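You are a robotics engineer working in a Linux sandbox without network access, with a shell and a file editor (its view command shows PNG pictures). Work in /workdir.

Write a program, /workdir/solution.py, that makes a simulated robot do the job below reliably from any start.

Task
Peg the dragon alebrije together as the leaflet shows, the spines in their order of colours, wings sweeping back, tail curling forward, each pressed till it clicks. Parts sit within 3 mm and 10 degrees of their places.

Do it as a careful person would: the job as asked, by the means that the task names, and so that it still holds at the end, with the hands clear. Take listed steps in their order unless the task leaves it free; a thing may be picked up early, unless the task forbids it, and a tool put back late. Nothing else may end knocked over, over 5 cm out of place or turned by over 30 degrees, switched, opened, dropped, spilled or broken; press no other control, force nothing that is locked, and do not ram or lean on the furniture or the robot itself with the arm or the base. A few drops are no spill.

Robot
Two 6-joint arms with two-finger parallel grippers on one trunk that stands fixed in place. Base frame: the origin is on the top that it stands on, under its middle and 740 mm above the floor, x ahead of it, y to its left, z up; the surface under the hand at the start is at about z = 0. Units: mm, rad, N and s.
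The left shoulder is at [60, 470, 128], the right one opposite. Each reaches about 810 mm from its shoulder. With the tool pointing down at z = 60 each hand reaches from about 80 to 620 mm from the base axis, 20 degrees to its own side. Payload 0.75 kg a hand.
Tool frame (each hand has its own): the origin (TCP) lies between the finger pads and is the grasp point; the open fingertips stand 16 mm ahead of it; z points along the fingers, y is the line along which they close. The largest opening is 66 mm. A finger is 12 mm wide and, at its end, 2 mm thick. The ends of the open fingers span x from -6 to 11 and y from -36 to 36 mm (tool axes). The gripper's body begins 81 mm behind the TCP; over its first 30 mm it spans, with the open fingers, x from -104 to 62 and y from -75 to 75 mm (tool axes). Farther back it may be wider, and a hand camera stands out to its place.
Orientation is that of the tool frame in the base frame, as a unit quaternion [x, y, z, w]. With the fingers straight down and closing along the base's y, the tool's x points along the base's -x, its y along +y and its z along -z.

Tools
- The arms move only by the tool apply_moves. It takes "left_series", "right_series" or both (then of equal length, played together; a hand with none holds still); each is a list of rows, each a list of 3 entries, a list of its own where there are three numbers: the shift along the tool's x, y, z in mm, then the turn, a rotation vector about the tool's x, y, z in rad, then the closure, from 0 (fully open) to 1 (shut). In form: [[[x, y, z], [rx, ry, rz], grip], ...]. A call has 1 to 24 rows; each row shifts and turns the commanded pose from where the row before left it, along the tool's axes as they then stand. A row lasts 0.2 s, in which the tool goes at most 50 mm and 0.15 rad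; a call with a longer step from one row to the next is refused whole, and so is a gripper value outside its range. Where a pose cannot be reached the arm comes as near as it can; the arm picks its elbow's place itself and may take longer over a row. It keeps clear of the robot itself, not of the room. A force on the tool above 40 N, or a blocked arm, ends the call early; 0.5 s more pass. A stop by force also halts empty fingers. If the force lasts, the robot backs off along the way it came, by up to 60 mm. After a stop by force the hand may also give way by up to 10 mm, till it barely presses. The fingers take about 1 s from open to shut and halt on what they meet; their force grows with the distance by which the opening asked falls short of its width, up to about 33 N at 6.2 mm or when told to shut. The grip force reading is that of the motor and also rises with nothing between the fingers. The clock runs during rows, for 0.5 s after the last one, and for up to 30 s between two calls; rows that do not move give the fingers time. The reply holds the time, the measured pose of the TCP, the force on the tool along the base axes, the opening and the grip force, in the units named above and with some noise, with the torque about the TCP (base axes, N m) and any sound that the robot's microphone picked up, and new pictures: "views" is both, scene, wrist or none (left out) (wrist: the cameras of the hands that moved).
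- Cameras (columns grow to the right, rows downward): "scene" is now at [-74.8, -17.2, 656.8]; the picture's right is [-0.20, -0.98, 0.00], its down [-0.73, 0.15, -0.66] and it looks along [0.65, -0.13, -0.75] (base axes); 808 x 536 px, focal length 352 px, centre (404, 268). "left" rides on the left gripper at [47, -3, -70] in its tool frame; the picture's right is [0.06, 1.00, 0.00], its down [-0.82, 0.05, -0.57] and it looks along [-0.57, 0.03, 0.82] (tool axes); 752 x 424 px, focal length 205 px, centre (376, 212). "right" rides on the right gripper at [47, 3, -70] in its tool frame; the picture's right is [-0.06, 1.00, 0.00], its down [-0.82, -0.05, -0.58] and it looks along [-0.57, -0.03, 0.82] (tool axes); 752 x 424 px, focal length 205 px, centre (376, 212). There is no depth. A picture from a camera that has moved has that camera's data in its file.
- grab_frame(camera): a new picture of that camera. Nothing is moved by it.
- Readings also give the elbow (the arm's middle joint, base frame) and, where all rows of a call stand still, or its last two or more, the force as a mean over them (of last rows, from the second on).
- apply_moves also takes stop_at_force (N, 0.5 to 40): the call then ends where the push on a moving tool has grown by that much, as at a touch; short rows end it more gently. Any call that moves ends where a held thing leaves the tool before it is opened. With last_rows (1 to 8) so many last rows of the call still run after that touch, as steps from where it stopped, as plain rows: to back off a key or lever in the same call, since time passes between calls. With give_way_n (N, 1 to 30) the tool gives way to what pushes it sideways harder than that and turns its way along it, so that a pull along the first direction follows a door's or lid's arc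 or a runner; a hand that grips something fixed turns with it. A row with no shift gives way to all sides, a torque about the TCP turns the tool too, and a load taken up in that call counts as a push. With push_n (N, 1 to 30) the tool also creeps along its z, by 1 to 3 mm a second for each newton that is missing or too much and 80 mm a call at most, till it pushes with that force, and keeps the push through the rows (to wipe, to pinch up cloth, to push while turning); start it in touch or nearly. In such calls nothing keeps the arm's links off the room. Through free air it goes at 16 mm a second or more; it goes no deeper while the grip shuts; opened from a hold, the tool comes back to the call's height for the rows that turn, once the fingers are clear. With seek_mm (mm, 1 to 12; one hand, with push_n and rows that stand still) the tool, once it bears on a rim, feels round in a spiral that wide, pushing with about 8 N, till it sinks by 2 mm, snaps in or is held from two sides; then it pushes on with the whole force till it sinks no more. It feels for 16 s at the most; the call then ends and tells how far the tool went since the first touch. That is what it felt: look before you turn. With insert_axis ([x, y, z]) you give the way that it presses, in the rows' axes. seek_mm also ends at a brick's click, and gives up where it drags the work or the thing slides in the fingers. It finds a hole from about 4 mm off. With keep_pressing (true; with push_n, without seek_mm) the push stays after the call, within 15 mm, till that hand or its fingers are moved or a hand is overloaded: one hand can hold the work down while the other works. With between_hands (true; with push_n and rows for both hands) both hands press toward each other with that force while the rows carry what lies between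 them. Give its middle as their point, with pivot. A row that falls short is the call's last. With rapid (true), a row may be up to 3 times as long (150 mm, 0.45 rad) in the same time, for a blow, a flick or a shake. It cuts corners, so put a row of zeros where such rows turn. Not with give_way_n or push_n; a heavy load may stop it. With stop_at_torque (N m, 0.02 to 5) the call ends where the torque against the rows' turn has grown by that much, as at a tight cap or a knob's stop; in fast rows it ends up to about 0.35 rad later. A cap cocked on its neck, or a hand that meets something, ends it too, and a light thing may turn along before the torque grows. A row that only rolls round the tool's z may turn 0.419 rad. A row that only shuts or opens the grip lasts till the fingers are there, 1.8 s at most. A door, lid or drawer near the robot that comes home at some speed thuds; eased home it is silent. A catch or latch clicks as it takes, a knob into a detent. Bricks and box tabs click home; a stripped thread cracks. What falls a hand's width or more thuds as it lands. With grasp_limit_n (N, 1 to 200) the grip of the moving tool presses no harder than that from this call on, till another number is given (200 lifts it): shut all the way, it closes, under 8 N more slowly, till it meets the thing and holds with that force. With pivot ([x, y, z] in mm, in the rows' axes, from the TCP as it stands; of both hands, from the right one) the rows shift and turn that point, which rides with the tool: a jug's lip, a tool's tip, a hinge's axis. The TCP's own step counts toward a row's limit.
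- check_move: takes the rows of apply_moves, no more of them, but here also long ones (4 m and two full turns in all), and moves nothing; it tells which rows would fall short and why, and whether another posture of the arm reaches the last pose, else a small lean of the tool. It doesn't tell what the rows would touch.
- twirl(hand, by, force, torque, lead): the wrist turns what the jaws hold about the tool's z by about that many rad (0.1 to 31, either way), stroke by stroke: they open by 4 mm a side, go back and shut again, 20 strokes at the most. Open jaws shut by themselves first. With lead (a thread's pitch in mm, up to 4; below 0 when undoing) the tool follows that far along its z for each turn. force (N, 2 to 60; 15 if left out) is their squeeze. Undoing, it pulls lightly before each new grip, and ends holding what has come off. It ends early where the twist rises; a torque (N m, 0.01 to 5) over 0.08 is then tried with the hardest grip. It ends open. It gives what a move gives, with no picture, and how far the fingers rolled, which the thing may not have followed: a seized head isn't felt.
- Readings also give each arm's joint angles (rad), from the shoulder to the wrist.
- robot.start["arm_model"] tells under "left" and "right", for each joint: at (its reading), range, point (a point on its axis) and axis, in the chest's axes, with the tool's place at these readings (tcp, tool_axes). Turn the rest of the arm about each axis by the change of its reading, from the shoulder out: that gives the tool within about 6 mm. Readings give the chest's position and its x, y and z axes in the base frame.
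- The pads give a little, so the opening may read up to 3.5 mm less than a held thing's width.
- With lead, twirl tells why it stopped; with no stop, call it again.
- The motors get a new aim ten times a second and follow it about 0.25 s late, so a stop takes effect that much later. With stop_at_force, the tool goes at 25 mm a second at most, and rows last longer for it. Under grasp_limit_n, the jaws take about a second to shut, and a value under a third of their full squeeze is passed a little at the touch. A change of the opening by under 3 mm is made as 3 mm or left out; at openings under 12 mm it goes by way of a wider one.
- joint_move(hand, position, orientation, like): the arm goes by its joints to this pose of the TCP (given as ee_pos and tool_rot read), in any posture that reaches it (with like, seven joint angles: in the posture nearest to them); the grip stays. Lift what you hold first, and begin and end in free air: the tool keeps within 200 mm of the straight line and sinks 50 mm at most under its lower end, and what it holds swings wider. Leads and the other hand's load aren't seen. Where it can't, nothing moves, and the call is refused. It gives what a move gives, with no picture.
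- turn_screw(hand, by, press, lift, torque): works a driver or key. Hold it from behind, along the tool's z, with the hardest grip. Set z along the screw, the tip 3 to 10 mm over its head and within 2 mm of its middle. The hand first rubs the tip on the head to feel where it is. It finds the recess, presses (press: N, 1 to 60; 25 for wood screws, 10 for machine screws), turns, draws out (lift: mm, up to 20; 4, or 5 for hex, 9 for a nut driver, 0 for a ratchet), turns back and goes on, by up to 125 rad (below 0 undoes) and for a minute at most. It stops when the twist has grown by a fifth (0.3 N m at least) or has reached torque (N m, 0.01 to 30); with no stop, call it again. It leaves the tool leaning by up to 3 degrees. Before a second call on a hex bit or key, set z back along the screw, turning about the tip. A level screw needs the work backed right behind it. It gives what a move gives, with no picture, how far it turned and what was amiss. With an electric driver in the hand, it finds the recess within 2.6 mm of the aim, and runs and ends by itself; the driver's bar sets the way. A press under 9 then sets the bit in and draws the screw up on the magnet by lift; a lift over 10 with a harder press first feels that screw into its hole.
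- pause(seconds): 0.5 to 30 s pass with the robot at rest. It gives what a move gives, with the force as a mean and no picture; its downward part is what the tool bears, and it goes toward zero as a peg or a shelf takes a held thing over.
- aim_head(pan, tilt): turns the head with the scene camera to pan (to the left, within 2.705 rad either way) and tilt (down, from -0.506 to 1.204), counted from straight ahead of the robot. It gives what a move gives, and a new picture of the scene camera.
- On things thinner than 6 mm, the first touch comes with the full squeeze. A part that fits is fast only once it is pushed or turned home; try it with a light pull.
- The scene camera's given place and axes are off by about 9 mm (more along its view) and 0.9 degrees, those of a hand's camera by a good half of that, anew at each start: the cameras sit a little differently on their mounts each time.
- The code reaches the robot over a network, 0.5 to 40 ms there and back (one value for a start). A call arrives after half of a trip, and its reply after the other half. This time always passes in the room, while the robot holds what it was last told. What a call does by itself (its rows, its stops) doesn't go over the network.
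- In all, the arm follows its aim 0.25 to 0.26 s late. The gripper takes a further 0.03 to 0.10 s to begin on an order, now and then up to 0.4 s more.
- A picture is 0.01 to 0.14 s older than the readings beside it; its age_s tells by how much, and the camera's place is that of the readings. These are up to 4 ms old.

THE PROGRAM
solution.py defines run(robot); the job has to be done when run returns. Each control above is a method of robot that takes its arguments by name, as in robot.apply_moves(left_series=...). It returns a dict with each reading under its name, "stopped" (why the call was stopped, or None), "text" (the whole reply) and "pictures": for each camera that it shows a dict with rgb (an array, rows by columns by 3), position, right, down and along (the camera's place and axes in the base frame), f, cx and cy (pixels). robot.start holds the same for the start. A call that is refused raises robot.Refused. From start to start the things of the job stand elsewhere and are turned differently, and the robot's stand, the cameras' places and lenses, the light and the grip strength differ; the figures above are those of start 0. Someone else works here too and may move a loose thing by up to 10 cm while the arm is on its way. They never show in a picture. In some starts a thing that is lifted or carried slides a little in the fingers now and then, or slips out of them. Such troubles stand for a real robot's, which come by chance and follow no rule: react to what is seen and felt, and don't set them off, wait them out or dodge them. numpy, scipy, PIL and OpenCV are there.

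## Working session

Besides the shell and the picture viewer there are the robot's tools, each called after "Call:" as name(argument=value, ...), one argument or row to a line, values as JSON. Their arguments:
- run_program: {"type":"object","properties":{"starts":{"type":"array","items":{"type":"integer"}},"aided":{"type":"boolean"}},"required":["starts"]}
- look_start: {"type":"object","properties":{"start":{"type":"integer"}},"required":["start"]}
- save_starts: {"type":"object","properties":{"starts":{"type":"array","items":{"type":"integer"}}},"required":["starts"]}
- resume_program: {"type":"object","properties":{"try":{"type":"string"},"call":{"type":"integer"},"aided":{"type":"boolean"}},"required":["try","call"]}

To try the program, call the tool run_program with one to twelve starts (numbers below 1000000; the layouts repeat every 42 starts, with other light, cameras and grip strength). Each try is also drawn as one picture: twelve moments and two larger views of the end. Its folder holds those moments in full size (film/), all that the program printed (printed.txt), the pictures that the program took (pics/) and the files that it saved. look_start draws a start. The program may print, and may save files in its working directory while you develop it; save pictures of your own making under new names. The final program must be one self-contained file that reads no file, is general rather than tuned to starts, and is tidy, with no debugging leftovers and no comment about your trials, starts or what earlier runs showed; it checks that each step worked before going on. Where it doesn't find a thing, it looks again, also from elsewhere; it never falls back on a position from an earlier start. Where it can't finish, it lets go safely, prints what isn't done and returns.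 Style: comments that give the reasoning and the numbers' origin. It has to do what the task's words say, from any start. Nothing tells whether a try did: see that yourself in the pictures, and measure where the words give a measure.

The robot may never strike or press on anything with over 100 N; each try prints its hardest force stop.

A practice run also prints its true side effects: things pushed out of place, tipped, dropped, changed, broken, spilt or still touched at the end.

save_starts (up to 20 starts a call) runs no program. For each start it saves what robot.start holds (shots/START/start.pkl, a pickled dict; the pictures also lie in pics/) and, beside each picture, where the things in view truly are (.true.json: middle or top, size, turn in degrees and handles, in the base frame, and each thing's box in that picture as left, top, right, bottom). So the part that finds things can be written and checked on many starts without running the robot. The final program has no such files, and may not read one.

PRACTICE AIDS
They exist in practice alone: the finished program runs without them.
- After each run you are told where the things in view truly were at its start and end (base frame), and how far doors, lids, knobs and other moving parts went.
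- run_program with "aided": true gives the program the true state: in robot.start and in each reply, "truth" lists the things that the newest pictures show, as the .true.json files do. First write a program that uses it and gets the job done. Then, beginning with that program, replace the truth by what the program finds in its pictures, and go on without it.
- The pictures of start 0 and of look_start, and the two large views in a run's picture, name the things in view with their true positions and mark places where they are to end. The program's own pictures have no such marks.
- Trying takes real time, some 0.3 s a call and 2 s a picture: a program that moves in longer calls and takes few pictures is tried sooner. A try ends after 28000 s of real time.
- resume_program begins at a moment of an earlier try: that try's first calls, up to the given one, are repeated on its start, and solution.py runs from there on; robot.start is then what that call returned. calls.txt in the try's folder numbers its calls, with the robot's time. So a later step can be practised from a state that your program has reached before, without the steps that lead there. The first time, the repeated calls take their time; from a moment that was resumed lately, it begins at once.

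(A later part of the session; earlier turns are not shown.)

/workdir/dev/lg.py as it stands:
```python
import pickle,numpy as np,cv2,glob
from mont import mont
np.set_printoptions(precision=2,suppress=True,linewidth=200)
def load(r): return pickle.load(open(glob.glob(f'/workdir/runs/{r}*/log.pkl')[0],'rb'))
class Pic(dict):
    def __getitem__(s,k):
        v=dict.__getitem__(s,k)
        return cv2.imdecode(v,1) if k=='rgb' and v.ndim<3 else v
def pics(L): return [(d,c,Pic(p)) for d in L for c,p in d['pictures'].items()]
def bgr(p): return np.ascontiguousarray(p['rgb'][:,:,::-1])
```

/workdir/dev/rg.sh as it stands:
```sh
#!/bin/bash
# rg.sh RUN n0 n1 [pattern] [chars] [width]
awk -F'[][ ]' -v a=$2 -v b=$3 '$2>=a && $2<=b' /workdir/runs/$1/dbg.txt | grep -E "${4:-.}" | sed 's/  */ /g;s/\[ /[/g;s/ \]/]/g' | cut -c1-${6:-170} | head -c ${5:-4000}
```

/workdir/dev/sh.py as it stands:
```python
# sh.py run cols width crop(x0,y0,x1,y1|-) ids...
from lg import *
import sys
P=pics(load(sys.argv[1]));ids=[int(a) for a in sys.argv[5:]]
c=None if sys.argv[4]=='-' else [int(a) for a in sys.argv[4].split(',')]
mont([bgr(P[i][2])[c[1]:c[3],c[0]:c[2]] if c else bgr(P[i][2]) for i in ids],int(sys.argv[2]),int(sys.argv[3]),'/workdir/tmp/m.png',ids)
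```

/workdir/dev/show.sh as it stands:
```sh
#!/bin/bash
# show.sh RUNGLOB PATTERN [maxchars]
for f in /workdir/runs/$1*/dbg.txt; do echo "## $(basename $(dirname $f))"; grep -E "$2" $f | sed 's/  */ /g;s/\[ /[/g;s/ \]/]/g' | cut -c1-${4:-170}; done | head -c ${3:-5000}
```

```bash
cd /workdir && cat src/c_rig.py
```

```text
# ---------------------------------------------------------------------------
# The arms, and what is learnt about their errors
# ---------------------------------------------------------------------------


class Trouble(Exception):
    """A step did not go as planned; the job looks round and takes it up again."""


class Refusal(Trouble):
    """The robot has refused a call; nothing has moved."""


class Rattle(Trouble):
    """A call has ended because something came loose from the fingers."""


class Arm:
    """One arm. Its "read" poses are those of the motors; "true" ones are corrected by the cameras."""

    def __init__(self, rig, name, first):
        start = rig.robot.start
        model = start["arm_model"][name]
        points = np.array(model["point"], float)
        self.rig, self.name = rig, name
        self.side = 1 if name == "left" else -1
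        self.errors = slice(first, first + 15)  # in the filter: 6 joint offsets, the foot's tilt, the camera's mount and lens
        self.shoulder = points[1] + start["chest position"]
        self.upper, self.fore = np.linalg.norm(points[3] - points[1]), np.linalg.norm(points[5] - points[3])
        self.hand = np.linalg.norm(model["tcp"] - points[5])
        upper = points[3] - points[1]
        self.crank = np.arctan2(upper @ np.cross(model["axis"][1], [0, 0, 1]), upper[2]) - model["at"][1]
        self.take(start)
        self.command, self.grip, self.lags = self.read, 0.0, []
        self.mount = inv(self.read) @ camera_pose(start["pictures"][name])
        self.fingers = inv(self.mount)  # in the camera's frame

    def take(self, reply):
        axes = Rotation.from_quat(reply[self.name + "_tool_rot"]).as_matrix()
        self.read = frame(axes, reply[self.name + "_ee_pos"])
        self.opening, self.angles = reply[self.name + "_grip_width"], list(reply[self.name + "_joint angles"])
        self.force = np.array(reply.get(self.name + "_mean force", reply[self.name + "_force"]), float)

    def forward(self, q):
        T = shift(*self.shoulder) @ turn(z=q[0]) @ turn(y=q[1] + self.crank) @ shift(z=self.upper)
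        T = T @ turn(y=q[2] - self.crank) @ shift(z=self.fore)
        return T @ turn(z=q[3]) @ turn(y=q[4]) @ turn(z=q[5]) @ shift(z=self.hand)

    def joints(self, T):
        """Elbow-up joint angles for a pose or a stack of them; beyond reach, those of the stretched arm."""
        x, y, z = np.moveaxis(T[..., :3, 3] - self.hand * T[..., :3, 2] - self.shoulder, -1, 0)
        bend = (x * x + y * y + z * z - self.upper ** 2 - self.fore ** 2) / (2 * self.upper * self.fore)
        azimuth, bend = np.arctan2(y, x), np.arccos(np.clip(bend, -1, 1))
        lean = np.arctan2(np.hypot(x, y), z) - np.arctan2(self.fore * np.sin(bend), self.upper + self.fore * np.cos(bend))
        # The rows of the tool's axes, turned back through the waist and then through the forearm's slope.
        u, v, w = np.moveaxis(T[..., :3, :3], (-2, -1), (0, 1))
        u, v = np.cos(azimuth) * u + np.sin(azimuth) * v, np.cos(azimuth) * v - np.sin(azimuth) * u
        u, w = np.cos(lean + bend) * u - np.sin(lean + bend) * w, np.cos(lean + bend) * w + np.sin(lean + bend) * u
        return np.array([azimuth, lean - self.crank, bend + self.crank, np.arctan2(v[2], u[2]),
                         np.arccos(np.clip(w[2], -1, 1)), np.arctan2(w[1], -w[0])])

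    def slack(self, T):
        """Least room (rad) to a joint's limit, the stretched elbow or the straight wrist."""
        q = (self.joints(T).T - self.rig.state[self.errors][:6]).T
        return np.min([q[1] + 1.8, 1.22 - q[1], q[2] - 0.4, 3.1 - q[2], 2.0 - abs(q[3]),
                       q[4] - 0.15, 2.199 - q[4], 3.05 - abs(q[5])], axis=0)

    def camera(self, read=None, state=None):
        read = self.read if read is None else read
        error = (self.rig.state if state is None else state)[self.errors]
        q, foot = self.joints(read), shift(*self.shoulder) @ turn(*error[6:8]) @ shift(*-self.shoulder)
        return foot @ self.forward(q + error[:6]) @ inv(self.forward(q)) @ read @ self.mount @ from6(error[8:14])

    def tool(self, read=None):
        return self.camera(read) @ self.fingers

    def reading_for(self, target):
        read = target
        for _ in range(3):
            read = read @ inv(self.tool(read)) @ target
        return read

    def view(self, picture):
        return View(picture, self.camera(), self.zoom)

    def own_view(self, picture):
        """The picture as a view in the tool frame."""
        return View(picture, inv(self.fingers), self.zoom)

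    @property
    def zoom(self):
        return 1 + self.rig.state[self.errors][-1]

    def links(self, T):
        """Shoulder, elbow and wrist."""
        azimuth, lean = self.joints(T)[:2] + [0, self.crank]
        up = np.array([np.cos(azimuth) * np.sin(lean), np.sin(azimuth) * np.sin(lean), np.cos(lean)])
        return np.array([self.shoulder, self.shoulder + self.upper * up, carry(T, [0, 0, -self.hand])])

    def path(self, start, goals, stride=30.0, swing=0.13):
        """Poses along straight lines through the goals; the wrist turns the way that its joints allow."""
        poses = []
        for goal in goals:
            q0, q1, way = self.joints(start), self.joints(goal), goal[:3, 3] - start[:3, 3]
            direct = to6(inv(start) @ goal)
            by_joints = max(np.linalg.norm(direct[3:]), abs(q1[5] - q0[5])) > 0.6

            def between(share):
                turned = self.forward(q0 + share * (q1 - q0)) if by_joints and share < 1 else start @ from6(share * direct)
                return frame(turned[:3, :3], start[:3, 3] + share * way)

            probe = [between(s) for s in np.linspace(0, 1, 7)]
            turning = 6 * max(np.linalg.norm(to6(inv(a) @ b)[3:]) for a, b in zip(probe, probe[1:]))
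            count = int(np.ceil(max(np.linalg.norm(way) / stride, turning / swing) - 0.01))
            poses += [between(k / count) for k in range(1, count + 1)]
            start = goal
        return poses

    def rows(self, goals, stride=30.0, swing=0.13):
        rows, here = [], self.command
        for pose in self.path(here, goals, stride, swing):
            wrist = carry(pose, [0, 0, -self.hand]) - self.shoulder
            beyond = max(1 - (self.upper + self.fore - 4) / np.linalg.norm(wrist), 0)  # the elbow stays a little bent
            step = to6(inv(here) @ shift(*-beyond * wrist) @ pose)
            step[:3] = step[:3].round(1)  # as the robot rounds them
            rows.append([step[:3].tolist(), step[3:].tolist(), self.grip])
            here = here @ from6(step)
        return rows

    def still(self, count):
        return [[[0, 0, 0], [0, 0, 0], self.grip] for _ in range(count)]

    def play(self, rows, look=False, **options):
        """Send rows, 24 to a call."""
        for k in range(0, len(rows), 24):
            views = "wrist" if look and k + 24 >= len(rows) else "none"
            reply = self.rig.call("apply_moves", views=views, **{self.name + "_series": rows[k:k + 24]}, **options)
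            for row in rows[k:k + 24]:
                self.command = self.command @ from6(row[0] + row[1])
            self.heed(reply)
            if "out of reach" in reply["text"]:
                self.by_joints(self.read)  # rows count from the command, which is no longer known
                raise Trouble(f"the {self.name} arm fell short")
        return reply

    def heed(self, reply):
        """After a stop, the robot's command is where the tool is."""
        if reply["stopped"]:
            self.command = self.read
            kind = Rattle if "left the tool" in reply["stopped"] else Trouble
            raise kind(f"the {self.name} arm was stopped ({reply['stopped']})")

    def move(self, *targets, stride=30.0, rest=1, **options):
        return self.play(self.rows([self.reading_for(t) for t in targets], stride) + self.still(rest), **options)

    def shove(self, commands):
        """Go slowly through poses. A thing that rattles in the half-open fingers ends a call; then go on from there."""
        poses = self.path(self.command, commands, 8, 0.05)
        while poses:
            try:
                return self.play(self.rows(poses, 12, 0.1) + self.still(1))
            except Rattle:
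                poses = poses[np.argmin([np.linalg.norm((T - self.read)[:2, 3]) for T in poses]) + 1:]

    def jump(self, command):
        """A short move, by the joints: that repeats to 0.2 mm, while rows scatter by a millimetre."""
        try:
            self.by_joints(command)
        except Refusal:  # close to the arm's own foot, only rows are taken
            dbg('REFUSED', command[:3, 3])
            self.play(self.rows([command]) + self.still(1))

    def by_joints(self, command):
        command = frame(command[:3, :3], command[:3, 3].round())  # the robot takes whole millimetres
        reply = self.rig.call("joint_move", hand=self.name, position=command[:3, 3].tolist(), like=self.angles,
                              orientation=Rotation.from_matrix(command[:3, :3]).as_quat().round(4).tolist())
        self.command = command
        self.heed(reply)

    def lag(self):
        return wrap(self.joints(self.command) - self.joints(self.read))

    def lower(self, command):
        """Come down on a pose from above and from one side, so that friction leaves the same lag each time."""
        out = command[:2, 3] - self.shoulder[:2]
        self.jump(shift(*3 * np.array([out[1], -out[0]]) / np.linalg.norm(out), 16) @ command)
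        self.jump(command)

    def hover(self, target, point, within):
        """Bring the tool to a true pose, with its given point (tool frame) less than so many mm off sideways."""
        # Friction leaves the tool up to a centimetre high or low, much as it did at the last hover near here.
        read, goal = self.reading_for(target), carry(target, point)
        log = []  # dbg(
        q = self.joints(read)
        lag = next((lag for place, lag in self.lags[::-1] if np.linalg.norm(place - goal) < 60), self.lag())
        command, touches = self.forward(q + lag) @ inv(self.forward(q)) @ read, 0
        for attempt in range(7):
            self.lower(command)
            error, tilt = goal - carry(self.tool(), point), to6(target @ inv(self.tool()))[3:]
            log.append(error.round(1).tolist())  # dbg(
            touches += self.force[2] > 13  # friction alone reads about 5 N
            if np.linalg.norm(error) > 14 or np.linalg.norm(tilt) > 0.09 or touches > 2:
                raise Trouble(f"something is in the {self.name} hand's way")
            if attempt < 2 and np.linalg.norm(tilt) > 0.012:
                command = frame(turn(*tilt)[:3, :3] @ command[:3, :3],
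                                self.command[:3, 3] + target[:3, 3] - self.tool()[:3, 3])
            elif np.linalg.norm(error[:2]) < within + 0.05 * attempt and -2.2 < error[2] < 1.5:
                break
            else:
                command = shift(*error) @ (self.command if attempt < 3 else command)
        self.lags.append((goal, self.lag()))
        dbg('  hover', log, np.degrees(tilt))

    def rise(self, height, **options):
        """Straight up after a descent: shoulder, elbow and wrist first turn back through their friction."""
        q = self.joints(self.command)
        self.jump(shift(z=4) @ self.forward(q + [0, -0.015, -0.018, 0, 0.008, 0]) @ inv(self.forward(q)) @ self.command)
        self.jump(shift(z=14) @ self.command)
        return self.play(self.rows([self.towards(self.command, height - 18)], 20) + self.still(1), **options)

    def towards(self, T, height):
        """The pose so much higher, or as high as the arm reaches straight above it."""
        return next((shift(z=z) @ T for z in np.arange(height, 0, -5) if self.slack(shift(z=z) @ T) > 0), T)

    def open_to(self, width, **options):
        self.grip = float(np.clip(1 - width / 66, 0, 1))
        try:
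            return self.play(self.still(2), **options)
        except Rattle:
            return self.play(self.still(2), **options)

    def look(self):
        return self.play(self.still(1), look=True)["pictures"][self.name]


class Rig:
    """The robot, with a Kalman filter over its errors and the places of the things on the table."""
    THINGS = {"dragon": slice(30, 33), "left board": slice(33, 36), "right board": slice(36, 39)}

    def __init__(self, robot):
        self.robot, self.clicked = robot, False
        self.left, self.right = self.arms = Arm(self, "left", 0), Arm(self, "right", 15)
        self.reset()

    def reset(self):
        self.state = np.zeros(39)
        # The stated errors: a few degrees over the joints, half a degree and some mm in a camera's mount.
        arm = [0.015, 0.015, 0.015, 0.03, 0.03, 0.04] + [0.007] * 2 + [7] * 3 + [0.006] * 3 + [0.008]
        self.covariance = np.diag(np.array(arm * 2 + [30, 30, 0.2] * 3, float) ** 2)

    def call(self, name, **arguments):
        try:
            reply = getattr(self.robot, name)(**arguments)
        except self.robot.Refused as refusal:
            raise Refusal(f"the robot refused a move ({refusal})") from None
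        self.clicked |= "snap" in reply["text"]
        for arm in self.arms:
            if arm.name + "_ee_pos" in reply:
                arm.take(reply)
        return reply

    def place(self, thing):
        return on_table(*self.state[self.THINGS[thing]])

    def forget(self, thing, T=None):
        """Treat a thing as moved, to T if that is given."""
        part = self.THINGS[thing]
        if T is not None:
            self.state[part] = T[0, 3], T[1, 3], yaw_of(T)
        self.covariance[part, :] = self.covariance[:, part] = 0
        self.covariance[part, part] = np.diag([30.0, 30.0, 0.2]) ** 2

    def touch(self, thing):
        """A thing that was touched may have slid by a few millimetres."""
        part = self.THINGS[thing]
        self.covariance[part, part] += np.diag([2.0, 2.0, 0.015]) ** 2

    def update(self, eye, thing, seen, evidence):
        """Take in a thing's pose as seen in the frame of a camera.

        Returns False where it fits no flat place on the table, as when the thing is tilted.
        """
        part, zoom, size = self.THINGS[thing], eye.zoom, len(self.state)

        def misfit(x):
            change = to6(inv(eye.camera(state=x) @ from6(x[size:]) @ seen) @ on_table(*x[part]))
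            return evidence @ np.r_[change, (1 + x[eye.errors][-1]) / zoom - 1, 1]

        # A single camera pose scatters by about 0.3 mm and 0.1 degrees round the model.
        scatter = np.diag([0.35] * 3 + [0.002] * 3) ** 2
        for moved in (False, True):
            if moved:
                self.forget(thing, eye.camera() @ seen)
            x = self.state
            for _ in range(2):
                r, J = jacobian(misfit, np.r_[x, np.zeros(6)])
                H = J[:, :size]
                r = r + H @ (self.state - x)
                S = H @ self.covariance @ H.T + J[:, size:] @ scatter @ J[:, size:].T + np.eye(7)
                gain = self.covariance @ H.T @ np.linalg.inv(S)
                x = self.state - gain @ r
            if r @ np.linalg.solve(S, r) < 27:  # chi-square of 7 values, passed once in 3000
                self.state, self.covariance = x, self.covariance - gain @ S @ gain.T
                return True
        return False

    def spread(self, eye, thing):
        """Standard deviations of a thing's expected pose before a camera, allowing for a small push."""
        part, T = self.THINGS[thing], inv(eye.camera()) @ self.place(thing)
        _, J = jacobian(lambda x: to6(inv(eye.camera(state=x) @ T) @ on_table(*x[part])), self.state)
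        return np.sqrt(np.diag(J @ self.covariance @ J.T) + np.array([8, 8, 0.7, 0.004, 0.004, 0.05]) ** 2)
```

```bash
cd /workdir/dev && python3 sh.py 067_start1042 2 752 - 116 117 118 120 && grep -E "^\[569" ../runs/067_start1042/dbg.txt | cut -c1-900 | head -3
```

```text
[569 905] REPLY stopped in row 5 (right hand): the held thing left the tool; the commanded pose is now the measured one ['stopped in row 5 (right hand): the held thing left the tool; the commanded pose is now the measured one']
[569 905] PIC 117 right
[569 905] TROUBLE the right arm was stopped (stopped in row 5 (right hand): the held thing left the tool; the commanded pose is now the measured one)
```

View /workdir/tmp/m.png

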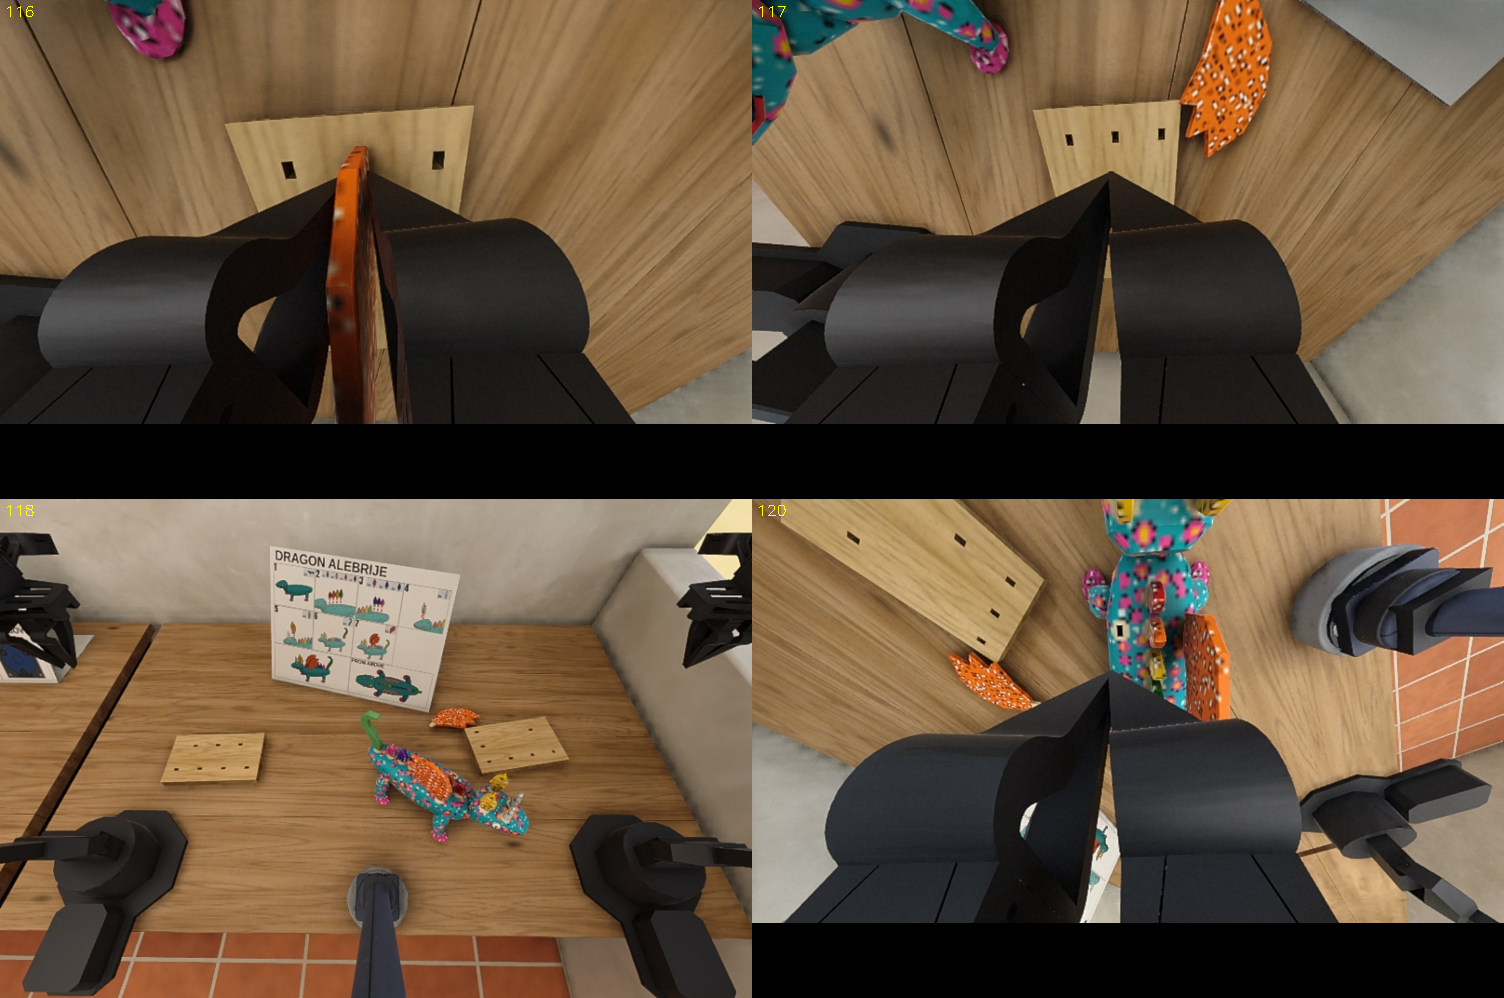

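```bash
cd /workdir && dev/show.sh 067_start1042 "=====|held" 5000 90; dev/rg.sh 067_start1042 0 60 "NOT SEEN|TROUBLE|rough|changed|fingers" 2500
```

```text
## 067_start1042
[37 124] ===== red spine board
[46 145] REPLY stopped in row 8 (left hand): the held thing left the tool; the commanded p
[61 180] REPLY stopped in row 10 (left hand): the held thing left the tool; the commanded 
[78 210] held 0.95 [0. 0.] [-0. 0. 0.] 6.9
[80 218] held 0.91 [0. 0.] [-0. 0. 0.] 6.9
[82 220] held 0.91 [0. 0.] [-0. 0. 0.] 6.9
[105 242] ===== orange spine board
[116 259] held 0.97 [0. 0.] [-0. 0. 0.] 6.9
[118 267] held 0.93 [0. 0.] [-0. 0. 0.] 6.9
[120 269] held 0.9 [0. 0.] [-0. 0. 0.] 6.9
[138 289] ===== yellow spine board
[151 307] held 0.79 [0. 0.] [0. 0. 0.] 6.9
[153 315] held 0.66 [0. 0.] [0. 0. 0.] 6.9
[155 317] held 0.59 [0. 0.] [0. 0. 0.] 6.9
[171 336] ===== green spine board
[182 353] held 0.97 [0. 0.] [-0. 0. 0.] 6.9
[184 361] held 0.95 [0. 0.] [-0. 0. 0.] 6.9
[186 364] held 0.94 [0. 0.] [-0. 0. 0.] 6.9
[209 385] ===== blue spine board
[222 403] held 0.9 [4. 0.] [0. -4. 0.] 6.9
[224 411] held 0.81 [7. 0.] [0. -7. 0.] 6.9
[226 414] held 0.89 [7. 0.] [0. -7. 0.] 6.9
[249 436] ===== purple spine board
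[260 453] held 0.99 [0. 0.] [-0. 0. 0.] 6.9
[262 461] held 0.97 [2.5 0.] [-0. -2.5 0.] 6.9
[264 464] held 0.96 [2.5 0.] [-0. -2.5 0.] 6.9
[275 475] ===== pink spine board
[286 492] held 0.97 [0. 0.] [-0. 0. 0.] 6.9
[288 500] held 0.88 [0. 0.] [-0. 0. 0.] 6.9
[290 503] held 0.92 [0. 0.] [-0. 0. 0.] 6.9
[303 518] ===== horn board
[310 531] REPLY stopped in row 6 (left hand): the held thing left the tool; the commanded 
[328 567] REPLY stopped in row 6 (right hand): the held thing left the tool; the commanded
[342 598] REPLY stopped in row 17 (left hand): the held thing left the tool; the commanded
[364 629] held 0.99 [0. 0.] [-0. 0. 0.] 10.9
[366 636] held 0.97 [0. 0.] [-0. 0. 0.] 10.9
[368 639] held 0.94 [0. 0.] [-0. 0. 0.] 10.9
[389 661] ===== horn board
[400 678] held 0.99 [0. 0.] [-0. -0. 0.] 10.9
[402 684] held 0.96 [0. 0.] [-0. -0. 0.] 10.9
[404 687] held 0.93 [0. 0.] [-0. -0. 0.] 10.9
[436 721] ===== ear board
[446 734] held 0.92 [0. 0.] [0. 0. 0.] 5.7
[448 740] held 0.81 [0.5 0.] [0. -0.5 0.] 5.7
[450 743] held 0.78 [0.5 0.] [0. -0.5 0.] 5.7
[463 755] ===== ear board
[473 770] held 0.95 [0. 0.] [-0. 0. 0.] 5.7
[475 776] held 0.88 [0.5 0.] [-0. -0.5 0.] 5.7
[477 779] held 0.87 [0.5 0.] [-0. -0.5 0.] 5.7
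[488 790] ===== tail board
[507 821] held 0.98 [0. 0.] [0. -0. 0.] 11.1
[509 828] held 0.91 [6. 9.74] [-6.24 -4.56 9.74] 10.8
[511 831] held 0.91 [5.5 10.31] [-6.6 -3.95 10.31] 10.8
[529 849] ===== wing board
[542 866] held 0.98 [0. 0.] [-0. -0. 0.] 5.7
[544 873] held 0.82 [0. 0.] [-0. -0. 0.] 5.7
[546 876] held 0.85 [0. 0.] [-0. -0. 0.] 5.7
[557 888] ===== wing board
[569 905] REPLY stopped in row 5 (right hand): the held thing left the tool; the commanded
[569 905] TROUBLE the right arm was stopped (stopped in row 5 (right hand): the held thing
[569 905] ===== wing hand
[574 920] ===== wing lost
[3 7] rough dragon 0.74 [248. 40.] 40.01579333023631
[3 7] rough left board 1.01 [300. 364.] -90.61858395959149
[3 7] rough right board 0.81 [324. -324.] -80.30534364723667
[4 14] NOT SEEN dragon
[5 17] NOT SEEN dragon
[6 20] NOT SEEN dragon
[13 44] TROUBLE the left camera did not make out its fingers, its board and the dragon
[14 45] rough dragon 0.74 [256. 140.] 43.45354010102126
[14 45] rough left board 0.97 [300. 364.] -90.61858395959149
[14 45] rough right board 0.82 [324. -324.] -80.30534364723667
[24 79] fingers [-2.27 -0.19 3.51 -0.31 -0.13 0.13] cal [0.04 -0.04 0.08 0.27 -1. 1.9]
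[25 85] NOT SEEN dragon
[36 122] fingers [3.91 -5.35 -3.57 1. 0.38 0.08] cal [0.01 0.19 -0.17 -1.69 2.79 -0.21]
[37 124] rough dragon 0.73 [256. 140.] 43.45354010102126
[37 124] rough left board 0.97 [300. 364.] -90.61858395959149
[37 124] rough right board 0.82 [324. -328.] -80.30534364723667
[37 124] changed dragon 0.0
[37 124] changed left board 0.0
[37 124] changed right board 0.0
```

```bash
cd /workdir && awk '/===== horn/{f=1} /===== ear/{f=0} f' runs/067_start1049/dbg.txt | grep -E "=====|held|PECK|SPUN|dots|cone|press|PIC" | sed 's/  */ /g' | cut -c1-150 | head -60
```

```text
[279 415] ===== horn board
[281 423] PIC 58 left
[293 445] PIC 59 left
[297 460] PIC 60 right
[302 467] REPLY stopped in row 4 (right hand): the held thing left the tool; the commanded pose is now the measured one ['stopped in row 4 (right hand
[308 477] PIC 61 right
[311 492] PIC 62 left
[318 500] REPLY stopped in row 4 (left hand): the held thing left the tool; the commanded pose is now the measured one ['stopped in row 4 (left hand):
[324 508] PIC 63 left
[328 523] PIC 64 right
[336 532] REPLY stopped in row 1 (right hand): the held thing left the tool; the commanded pose is now the measured one ['stopped in row 1 (right hand
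[341 538] PIC 65 right
[344 551] PIC 66 left
[354 563] PIC 67 right
[356 566] PIC 68 right
[361 571] PIC 69 right
[364 574] PIC 70 right
[364 574] held 0.96 [0. 0.] [-0. -0. 0.] 10.9
[365 579] PIC 71 right
[365 579] held 0.92 [0. 0.] [-0. -0. 0.] 11.1
[367 582] PIC 72 right
[367 582] held 0.85 [0. 0.] [-0. -0. 0.] 11.1
[385 596] PECK horn (0, 0) 3 [-4.02 2.65 2.7 5.15 3. 5.75 3.3 8.05 2.7 ]
[392 604] PIC 73 right
[397 609] PIC 74 right
[397 609] cone 7.7 [7.98 9.08 1.84]
[397 609] dots 0.71569765 (np.int64(21), np.int64(46))
[397 609] SPUN 16 5 2 [24]
[401 613] PIC 75 right
[401 613] cone 7.7 [ 4.56 5.13 -0.04]
[401 613] dots 0.71666336 (np.int64(24), np.int64(5))
[401 613] SPUN -31 10 10 [19]
[403 616] press 8 0.7 [6.83 6.65 8.17] 7.5
[404 618] press 13 1.2 [ 4.85 4.99 14.6 ] 7.5
[405 620] press 18 2.1 [ 2.79 1.96 19.36] 7.7
[410 625] ===== horn board
[412 630] PIC 76 right
[414 633] PIC 77 right
[417 636] PIC 78 right
[420 640] PIC 79 right
[420 640] held 0.99 [0. 0.] [-0. 0. 0.] 10.9
[421 645] PIC 80 right
[421 645] held 0.94 [0. 0.] [-0. 0. 0.] 10.9
[423 648] PIC 81 right
[423 648] held 0.82 [0. 0.] [-0. 0. 0.] 10.9
[436 659] PECK horn (0, 0) 4 [-4.99 2.81 4.8 4.68 3.1 6.88 2.2 ]
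[443 666] PIC 82 right
[450 673] PIC 83 right
[450 673] cone 7.5 [11.72 12.68 3.15]
[450 673] dots 0.82537854 (np.int64(20), np.int64(13))
[450 673] SPUN -22 7 7 [-21]
[452 676] press 8 0.6 [8.45 8.87 7.93] 7.4
[453 678] press 13 0.9 [ 6.58 6.15 14.42] 7.5
[454 679] press 18 1.2 [ 4.54 4.28 19.68] 7.5
[455 681] press 24 4.5 [ 2.05 0.48 26.05] 8.3
```

```bash
cd /workdir && cat src/b_vision.py
```

```text
# ---------------------------------------------------------------------------
# Pictures
# ---------------------------------------------------------------------------


class View:
    """A picture with the pinhole camera that took it (x right, y down, z ahead)."""

    def __init__(self, picture, pose, zoom=1.0):
        self.rgb = np.asarray(picture["rgb"], np.float32)[..., :3]
        self.pose = pose
        self.f = picture["f"] * zoom
        self.centre = np.array([picture["cx"], picture["cy"]]) - 0.5  # to pixel indices

    def project(self, points, T=np.eye(4)):
        p = carry(inv(self.pose) @ T, points)
        return self.f * p[..., :2] / np.maximum(p[..., 2:], 1.0) + self.centre

    def holds(self, uv, margin=2):
        size = np.array(self.rgb.shape[1::-1])
        return np.all((uv >= margin) & (uv < size - 1 - margin), axis=-1)

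    def sample(self, uv, image=None):
        flat = np.asarray(uv, np.float32).reshape(-1, uv.shape[-2], 2)
        image = self.rgb if image is None else image
        out = cv2.remap(image, flat, None, cv2.INTER_LINEAR, borderMode=cv2.BORDER_REPLICATE)
        return out.reshape(uv.shape[:-1] + image.shape[2:])


def camera_pose(picture):
    axes = np.array([picture["right"], picture["down"], picture["along"]], float).T
    return frame(Rotation.from_matrix(axes).as_matrix(), picture["position"])


def fit_pose(view, T, spread, points, uv, normals=None, noise=0.3, start=None):
    """Pose that brings model points onto their pixels, or onto the edges through them.

    T with its spread (6 standard deviations, in its own axes) is what is expected. Returns the
    pose, each point's miss in px, and the picture's evidence: a 7 x 8 matrix E such that
    |E @ (change of pose, relative change of focal length, 1)| is the misfit in standard deviations.
    """
    def miss(pose, zoom=0.0):
        d = (view.project(points, pose) - view.centre) * (1 + zoom) + view.centre - uv
        return d if normals is None else np.sum(d * normals, axis=1, keepdims=True)

    pose = T if start is None else start
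    prior = np.diag(1 / np.asarray(spread, float) ** 2)
    noise *= max(1.0, len(points) / 40) ** 0.5  # close neighbours share their errors
    for scale in (4, 2.5, 1.5, 1, 0.7, 0.7, None):  # a Cauchy weight (px) that narrows as the fit closes in
        r, J = jacobian(lambda v: miss(pose @ from6(v), v[6]).ravel(), np.zeros(7))
        size = np.linalg.norm(r.reshape(len(points), -1), axis=1)
        weight = np.repeat(1 / (noise * np.hypot(1, size / (scale or 0.7))), len(r) // len(points))
        r, J = weight * r, weight[:, None] * J
        if scale is None:
            return pose, size, np.linalg.qr(np.vstack([np.c_[J, r], np.zeros((8, 8))]), mode="r")[:7]
        J = J[:, :6]
        pose = pose @ from6(-np.linalg.solve(J.T @ J + prior, J.T @ r + prior @ to6(inv(T) @ pose)))


def trace_edge(view, T, a, b, inside, reach, strength):
    """Follow the straight model edge a-b in the picture, at most reach px from its expected place.

    strength(inner colours, outer colours) rates a step from 0 to 1. The line with the best sum
    wins, so wood grain and parts standing in front of the edge do not mislead. Returns the
    model points, their pixels, the edge's normals and the mean rating along the line.
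    """
    points = np.linspace(a, b, 60)
    uv = view.project(points, T)
    keep = view.holds(uv, 4) & (carry(inv(view.pose) @ T, points)[:, 2] > 15)
    length = np.linalg.norm(uv[keep][-1] - uv[keep][0]) if keep.sum() > 5 else 0
    if length < 6:
        return np.zeros((0, 3)), np.zeros((0, 2)), np.zeros((0, 2)), 0.0
    stride = max(1, int(2 * keep.sum() / length))
    points, uv = points[keep][::stride], uv[keep][::stride]
    along = (uv[-1] - uv[0]) / np.linalg.norm(uv[-1] - uv[0])
    normal = np.array([-along[1], along[0]])
    normal *= np.sign(normal @ (uv[0] - view.project(np.array(inside, float), T)))
    steps = np.arange(-2 * int(reach) - 8, 2 * int(reach) + 9)  # half pixels
    colours = view.sample(uv[:, None] + 0.5 * steps[:, None] * normal)
    smooth = ndimage.uniform_filter1d(colours, 3, axis=1)
    rating = strength(smooth[:, :-8], smooth[:, 8:])[:, 4:-4]
    rating = rating * (0.8 + 0.2 * np.tanh(np.abs(smooth[:, 7:-9] - smooth[:, 9:-7]).sum(2) / 60))
    share = (uv - uv[0]) @ along / ((uv[-1] - uv[0]) @ along)
    ends = np.arange(rating.shape[1])
    pairs = np.array([(i, j) for i in ends for j in ends if abs(i - j) <= 4 + 0.25 * length])
    lines = np.rint(pairs[:, :1] * (1 - share) + pairs[:, 1:] * share).astype(int)
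    rows = np.arange(len(uv))
    line = lines[np.argmax(rating[rows, lines].sum(1))]
    # The step lies where the colour is half way from the inner to the outer one.
    window = colours[rows[:, None], line[:, None] + 8 + np.arange(-5, 6)]
    inner, outer = window[:, :2].mean(1), window[:, -2:].mean(1)
    span = outer - inner
    mix = np.einsum("nkc,nc->nk", window - inner[:, None], span) / (np.sum(span ** 2, 1)[:, None] + 1e-6)
    offset = 0.5 * (steps[line + 8] + np.sum(0.5 - np.clip(mix[:, 1:-1], 0, 1), axis=1))
    good = rating[rows, line] > 0.35
    return (points[good], (uv + offset[:, None] * normal)[good], np.tile(normal, (good.sum(), 1)),
            rating[rows, line].mean())


def brightness_step(inner, outer):
    return np.log((inner.sum(-1) + 20) / (outer.sum(-1) + 20))


# Outline of a finger in the tool frame, y counted outward from its gripping face: the tip's
# two inner corners, the end of the far edge, the tip's outer corner, the end of the outer edge.
# Triangulated from hand pictures; it agrees with the stated 12 mm width and 2 mm tip.
FINGER = np.array([[7.1, 0, 15.8], [-2.6, 0, 16], [-11.8, 0, -40], [7.1, 1.7, 15.8], [14, 7.9, -10]])
FINGER_EDGES = ((3, 4, 0.06, 0.9), (0, 1, 0.2, 0.8), (1, 2, 0.05, 0.85))


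def finger_edges(opening):
    for side in (-1, 1):
        corners = (FINGER + [0, opening / 2 - 0.5, 0]) * [1, side, 1]
        for i, j, first, last in FINGER_EDGES:
            a, d = corners[i], corners[j] - corners[i]
            yield a + first * d, a + last * d, corners.mean(0)


def darker_inside(inner, outer):
    return np.clip(-brightness_step(inner, outer) / 0.6, 0, 1) * (inner.max(-1) < 110)


def find_fingers(shots):
    """Pose of the fingers in the tool frame that the camera data name, from (view, opening) pairs.

    The camera's stated place is off by up to about a centimetre, far more than a slot forgives.
    """
    axis = np.arange(-21, 21.1, 1.5)
    tries = np.stack(np.meshgrid(axis, axis, axis), -1).reshape(-1, 3)
    rating = 0
    for view, opening in shots:  # several backgrounds, since a dark one hides the fingers
        soft = cv2.GaussianBlur(view.rgb, (0, 0), 1.5)
        for a, b, inside in finger_edges(opening):
            p, q, c = view.project(np.array([a, b, inside]))
            normal = np.array([p[1] - q[1], q[0] - p[0]]) / np.linalg.norm(q - p)
            normal *= 4 * np.sign(normal @ (p - c))
            uv = view.project(np.linspace(a, b, 5) + tries[:, None])
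            rating += darker_inside(view.sample(uv - normal, soft), view.sample(uv + normal, soft)).mean(1)
    T = shift(*tries[np.argmax(rating)])
    for reach in (8, 3):
        found = [trace_edge(v, T, a, b, c, reach, darker_inside) for v, w in shots for a, b, c in finger_edges(w)]
        found = [f if f[3] > 0.55 else (f[0][:0], f[1][:0], f[2][:0], 0) for f in found]
        clear = np.array([f[3] > 0 for f in found]).reshape(len(shots), -1)
        if not clear.any(0).all():  # each of the six edges has to show in some picture
            return None
        points, uv, normals = (np.concatenate([f[k] for f in found]) for k in range(3))
        T, miss, _ = fit_pose(view, np.eye(4), [6, 6, 6, 0.004, 0.004, 0.004], points, uv, normals, 0.4, T)
    return T if np.mean(miss < 1) > 0.7 else None


# ---------------------------------------------------------------------------
# The drying boards
# ---------------------------------------------------------------------------

BOARD = np.array([[-100, -60, 18], [100, -60, 18], [100, 60, 18], [-100, 60, 18]], float)


def yellowness(rgb):
    """About 0.045 higher on the pale boards than on the oak top, whatever the light and shade."""
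    return np.log(rgb + 8) @ np.array([-0.62, 1.0, -0.38], np.float32)


def wooden(rgb):
    """Whether colours are those of wood, as against the black fingers, the paint and the wall."""
    red, green, blue = np.moveaxis(rgb, -1, 0)
    return (red > np.maximum(green, 60)) & (green > 1.1 * blue) & (blue > 0.35 * red)


def find_holes(view, surround):
    """Centres of small black blobs in a plain ring; surround is a map that is light on that ring."""
    grey, colourful = view.rgb.mean(2), np.ptp(view.rgb, axis=2)
    light = cv2.dilate(cv2.GaussianBlur(surround, (0, 0), 0.8), np.ones((15, 15), np.uint8))
    dark = (grey < 0.5 * light) & (colourful < 0.3 * light) & (light > 70)
    _, labels, boxes, _ = cv2.connectedComponentsWithStats(dark.astype(np.uint8), connectivity=4)
    square, centres = np.ones((3, 3), np.uint8), []
    for label, (x, y, w, h, area) in enumerate(boxes):
        if label == 0 or not 8 <= area <= 1500 or not view.holds(np.array([[x, y], [x + w, y + h]]), 4).all():
            continue
        box = np.s_[y - 4:y + h + 4, x - 4:x + w + 4]
        blob = (labels[box] == label).astype(np.uint8)
        grown = cv2.dilate(blob, square)
        ring = cv2.dilate(grown, square) > grown
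        level = np.median(light[box][blob > 0])
        if np.mean(surround[box][ring] > 0.68 * level) < 0.8 or np.percentile(grey[box][blob > 0], 25) > 0.35 * level:
            continue
        rim, black = np.median(grey[box][ring]), np.percentile(grey[box][blob > 0], 40)
        weight = np.maximum(np.clip((rim - grey[box]) / (rim - black), 0, 1) * grown, cv2.erode(blob, square))
        centres.append(np.array(ndimage.center_of_mass(weight))[::-1] + [x - 4, y - 4])
    return np.array(centres).reshape(-1, 2)


def fit_board(view, T, spread, reach, sockets):
    """Pose of a board from the four edges of its top and its empty sockets, or None where too little is seen."""
    holes = find_holes(view, view.rgb.mean(2))
    inner = np.stack(np.meshgrid(np.linspace(-85, 85, 12), np.linspace(-48, 48, 8), [18]), -1).reshape(-1, 3)
    pose = T
    for reach in (reach, max(3, reach / 3), 3):
        uv = view.project(inner, pose)
        top = view.sample(uv)
        top = top[view.holds(uv) & wooden(top)]  # fingers and parts may hide most of it
        if len(top) < 8:
            return None
        wood, level = np.median(yellowness(top)), np.median(top.sum(1))
        eye = carry(inv(pose), view.pose[:3, 3])
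        found = []
        for a, b in zip(BOARD, np.roll(BOARD, -1, axis=0)):
            side_shows = (eye - a)[:2] @ (a + b)[:2] > 4 * np.linalg.norm((a + b)[:2])

            def strength(inner, outer):
                lighter = np.clip(brightness_step(inner, outer) / 0.2, -0.5, 1)
                paler = np.clip((yellowness(inner) - yellowness(outer)) / 0.035, -0.5, 1)
                # Where the side shows, its lower edge makes a second step, but from a darker tone.
                tone = inner.sum(2) / (inner.sum(2).max(1, keepdims=True) + 1)
                rating = lighter * tone if side_shows else 0.6 * paler + 0.4 * lighter
                limit = np.where(inner[..., 0] > 240, 0.09, 0.035)  # overexposure shifts the colour
                plain = (np.abs(yellowness(inner) - wood) < limit) & (np.abs(yellowness(outer) - wood) < 0.11)
                return rating * plain * (brightness_step(inner, outer) < 1.3) * (inner.sum(2) > 0.4 * level)

            found.append(trace_edge(view, pose, a, b, (0, 0, 18), reach, strength))
        found = [f for f in found if f[3] > 0.15 and len(f[0]) > 6]
        for socket in sockets:  # each counts as much as a short edge, in both directions
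            distance = np.linalg.norm(holes - view.project(np.array([*socket, 18.0]), pose), axis=1)
            if np.any(distance < reach):
                found.append((np.tile([*socket, 18.0], (16, 1)), np.tile(holes[distance.argmin()], (16, 1)),
                              np.tile(np.eye(2), (8, 1))))
        if len(found) < 2:
            return None
        points, uv, normals = (np.concatenate([f[k] for f in found]) for k in range(3))
        pose, miss, evidence = fit_pose(view, T, spread, points, uv, normals, 0.4, pose)
    close = points[miss < 1]
    long_edges, ends = np.sum(np.abs(close[:, 1]) > 59.9), np.sum(np.abs(close[:, 0]) > 99.9)
    on_sockets = len(close) - long_edges - ends
    enough = long_edges + on_sockets / 2 > 15 and ends + on_sockets > 8 and long_edges + ends > 15
    return (pose, evidence) if enough and len(close) > 0.7 * len(points) else None


def stands_out(view, T):
    """How much paler the wood is just inside a board's outline at pose T than just outside it."""
    points = lattice(range(-112, 113, 2), range(-72, 73, 2))
    beyond = np.maximum(np.abs(points[:, 0]) - 100, np.abs(points[:, 1]) - 60)
    uv = view.project(np.c_[points, np.full(len(points), 18)], T)
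    colours = view.sample(uv)
    wood = view.holds(uv) & wooden(colours)
    inside, outside = (yellowness(colours[wood & band]) for band in ((beyond < -3) & (beyond > -12), beyond > 3))
    return np.median(inside) - np.median(outside) if min(len(inside), len(outside)) > 30 else 0.0


# ---------------------------------------------------------------------------
# The dragon's body: origin on the table under its middle, x toward the tail.
# All figures are triangulated from hand pictures and scaled to its 321 x 124 mm.
# ---------------------------------------------------------------------------

SLOTS = np.array([[-38 + 24.5 * k, 0, z] for k, z in enumerate([84.6, 87.2, 87.8, 87.7, 86.8, 85.0, 82.4])]
                 + [[-122, -13.5, 118.9], [-122, 13.5, 118.9], [-86, -20, 122.4], [-86, 20, 122.4],
                    [140, 0, 77.7], [-13.5, -29, 83.7], [-13.5, 29, 83.7]])
# Cross sections: x, half width, height of the ridge. The neck lies between -69 and -58.
SECTIONS = np.array([
    [-160, 12, 104.3], [-143, 21, 111.7], [-122, 29, 119.6], [-90, 33, 124.2], [-76, 32, 122.8],
    [-69, 28, 120.9], [-58, 24, 81.8], [-38, 34, 85.0], [-12, 41, 87.5], [25, 43.5, 88.0],
    [60, 41, 86.9], [90, 36, 84.6], [120, 29, 81.0], [145, 20, 76.9], [158, 13, 72.7]])


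def upper_side(x, y):
    """Points of the dragon's upper side, and whether they lie on its well-measured middle part."""
    width, ridge = (np.interp(x, SECTIONS[:, 0], SECTIONS[:, k]) for k in (1, 2))
    u = np.minimum(np.abs(y) / width, 1)
    z = ridge - width * (np.where(x < -63, 0.05, 0.11) * u ** 2 + 0.3 * u ** 6)
    return np.stack([x, y, z], -1), (u < 0.86) & (np.abs(x) < 157) & ((x < -70) | (x > -56))


def fit_slots(view, T, spread):
    """Pose of the bare dragon from the pattern of its slots, or None."""
    seen = find_holes(view, view.rgb.min(2))  # the slots have cream rings
    if len(seen) < 8:
        return None

    def pair(uv, limit):
        distance = np.linalg.norm(uv[:, None] - seen, axis=2)
        near = distance.min(1) < limit
        return near, seen[distance.argmin(1)[near]]

    tries = [T @ on_table(x, y, a) for x in range(-32, 33, 4) for y in range(-32, 33, 4)
             for a in np.radians(range(-12, 13, 3))]
    uv = np.array([view.project(SLOTS, t) for t in tries])
    rating = np.exp(-(np.linalg.norm(uv[:, :, None] - seen, axis=3).min(2) / 7) ** 2).sum(1)
    best = None
    for index in np.argsort(-rating)[:8]:
        pose = tries[index]
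        for limit in (11, 7, 4):
            near, pixels = pair(view.project(SLOTS, pose), limit)
            if near.sum() < 6:
                break
            pose, miss, evidence = fit_pose(view, T, spread, SLOTS[near], pixels, None, 0.15, pose)
        else:
            count = np.sum(miss < 1)
            if count >= 9 and (best is None or count > best[0]):
                best = count, pose, evidence
    return best and best[1:]


class Paint:
    """The dragon's painted pattern as seen from above, learnt while its slots are still empty.

    Later pictures show few free slots; the pattern still gives the whole pose.
    """
    CELL = 0.7  # mm, about what a pixel of a hand camera covers at work

    def __init__(self):
        self.points, self.valid = upper_side(*self.grid(0))
        self.colour = np.zeros(self.points.shape, np.float32)
        self.weight = np.zeros(self.valid.shape, np.float32)

    def grid(self, border):
        return np.meshgrid(self.CELL * np.arange(-230 - border, 231 + border),
                           self.CELL * np.arange(-60 - border, 61 + border))

    def learn(self, view, T):
        uv = view.project(self.points, T)
        ray = carry(inv(T), view.pose[:3, 3]) - self.points
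        steep = np.clip(ray[..., 2] / np.linalg.norm(ray, axis=2), 0, 1)
        black = cv2.morphologyEx((view.rgb.max(2) < 85).astype(np.uint8), cv2.MORPH_OPEN, np.ones((5, 5)))
        _, labels, boxes, _ = cv2.connectedComponentsWithStats(black)
        fingers = cv2.dilate(black * (boxes[labels, 4] > 2000).astype(np.uint8), np.ones((9, 9)))
        weight = view.holds(uv) * (view.sample(uv, fingers) == 0) * steep ** 10 * (steep > 0.6)
        self.colour += view.sample(uv) * weight[..., None]
        self.weight += weight

    def match(self, view, T, reach):
        """Patches of the pattern, and the pixels where they show within reach mm of pose T."""
        half, border = 10, int(reach / self.CELL) + 1
        pattern = self.colour / (self.weight[..., None] + 1e-9)
        x, y = self.grid(border)
        # The step down at the neck would tear the picture apart, so head and back are unrolled separately.
        unrolled = []
        for low, high in ((-157, -70), (-56, 157)):
            surface = upper_side(np.clip(x, low, high), y)[0]
            surface[..., 0] = x
            uv = view.project(surface, T)
            unrolled.append((uv, view.sample(uv), view.holds(uv, 14)))
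        usable = ndimage.uniform_filter((self.valid & (self.weight > 1e-3)).astype(float), 2 * half + 1) > 0.9
        points, pixels = [], []
        for i in range(half, usable.shape[0] - half, 9):
            for j in range(half, usable.shape[1] - half, 9):
                uv, image, shown = unrolled[int(self.points[i, j, 0] > -63)]
                patch = pattern[i - half:i + half + 1, j - half:j + half + 1]
                if not usable[i, j] or not shown[i + border, j + border] or patch.std((0, 1)).max() < 25:
                    continue
                size = half + 2 * border + 1
                score = cv2.matchTemplate(image[i - half:i + size, j - half:j + size], patch, cv2.TM_CCOEFF_NORMED)
                r, c = np.unravel_index(np.argmax(score), score.shape)
                if score[r, c] < 0.8 or not (0 < r < 2 * border and 0 < c < 2 * border):
                    continue
                peak = [k + 0.5 * (s[0] - s[2]) / (s[0] - 2 * s[1] + s[2] - 1e-9)
                        for k, s in ((i + r, score[r - 1:r + 2, c]), (j + c, score[r, c - 1:c + 2]))]
                points.append(self.points[i, j])
                pixels.append([ndimage.map_coordinates(uv[..., k], np.array(peak)[:, None], order=1)[0] for k in (0, 1)])
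        return np.array(points).reshape(-1, 3), np.array(pixels).reshape(-1, 2)

    def fit(self, view, T, spread, reach):
        pose = T
        for reach in (reach, 4, 2):
            points, pixels = self.match(view, pose, reach)
            if len(points) < 10:
                return None
            if reach > 4:  # start from the shift that most patches agree on
                moved = pixels - view.project(points, pose)
                agree = np.linalg.norm(moved[:, None] - moved, axis=2) < 0.5 * reach
                chosen = agree[np.argmax(agree.sum(1))]
                points, pixels = points[chosen], pixels[chosen]
            pose, miss, evidence = fit_pose(view, T, spread, points, pixels, None, 0.4, pose)
        # The rings along the back all look alike, so only patches off that row vouch for the place.
        telling = (np.abs(points[:, 1]) > 11) | (np.abs(points[:, 0] - 36) > 88)
        return (pose, evidence) if np.mean(miss < 1.2) > 0.6 and np.sum(miss[telling] < 1.2) > 10 else None
```

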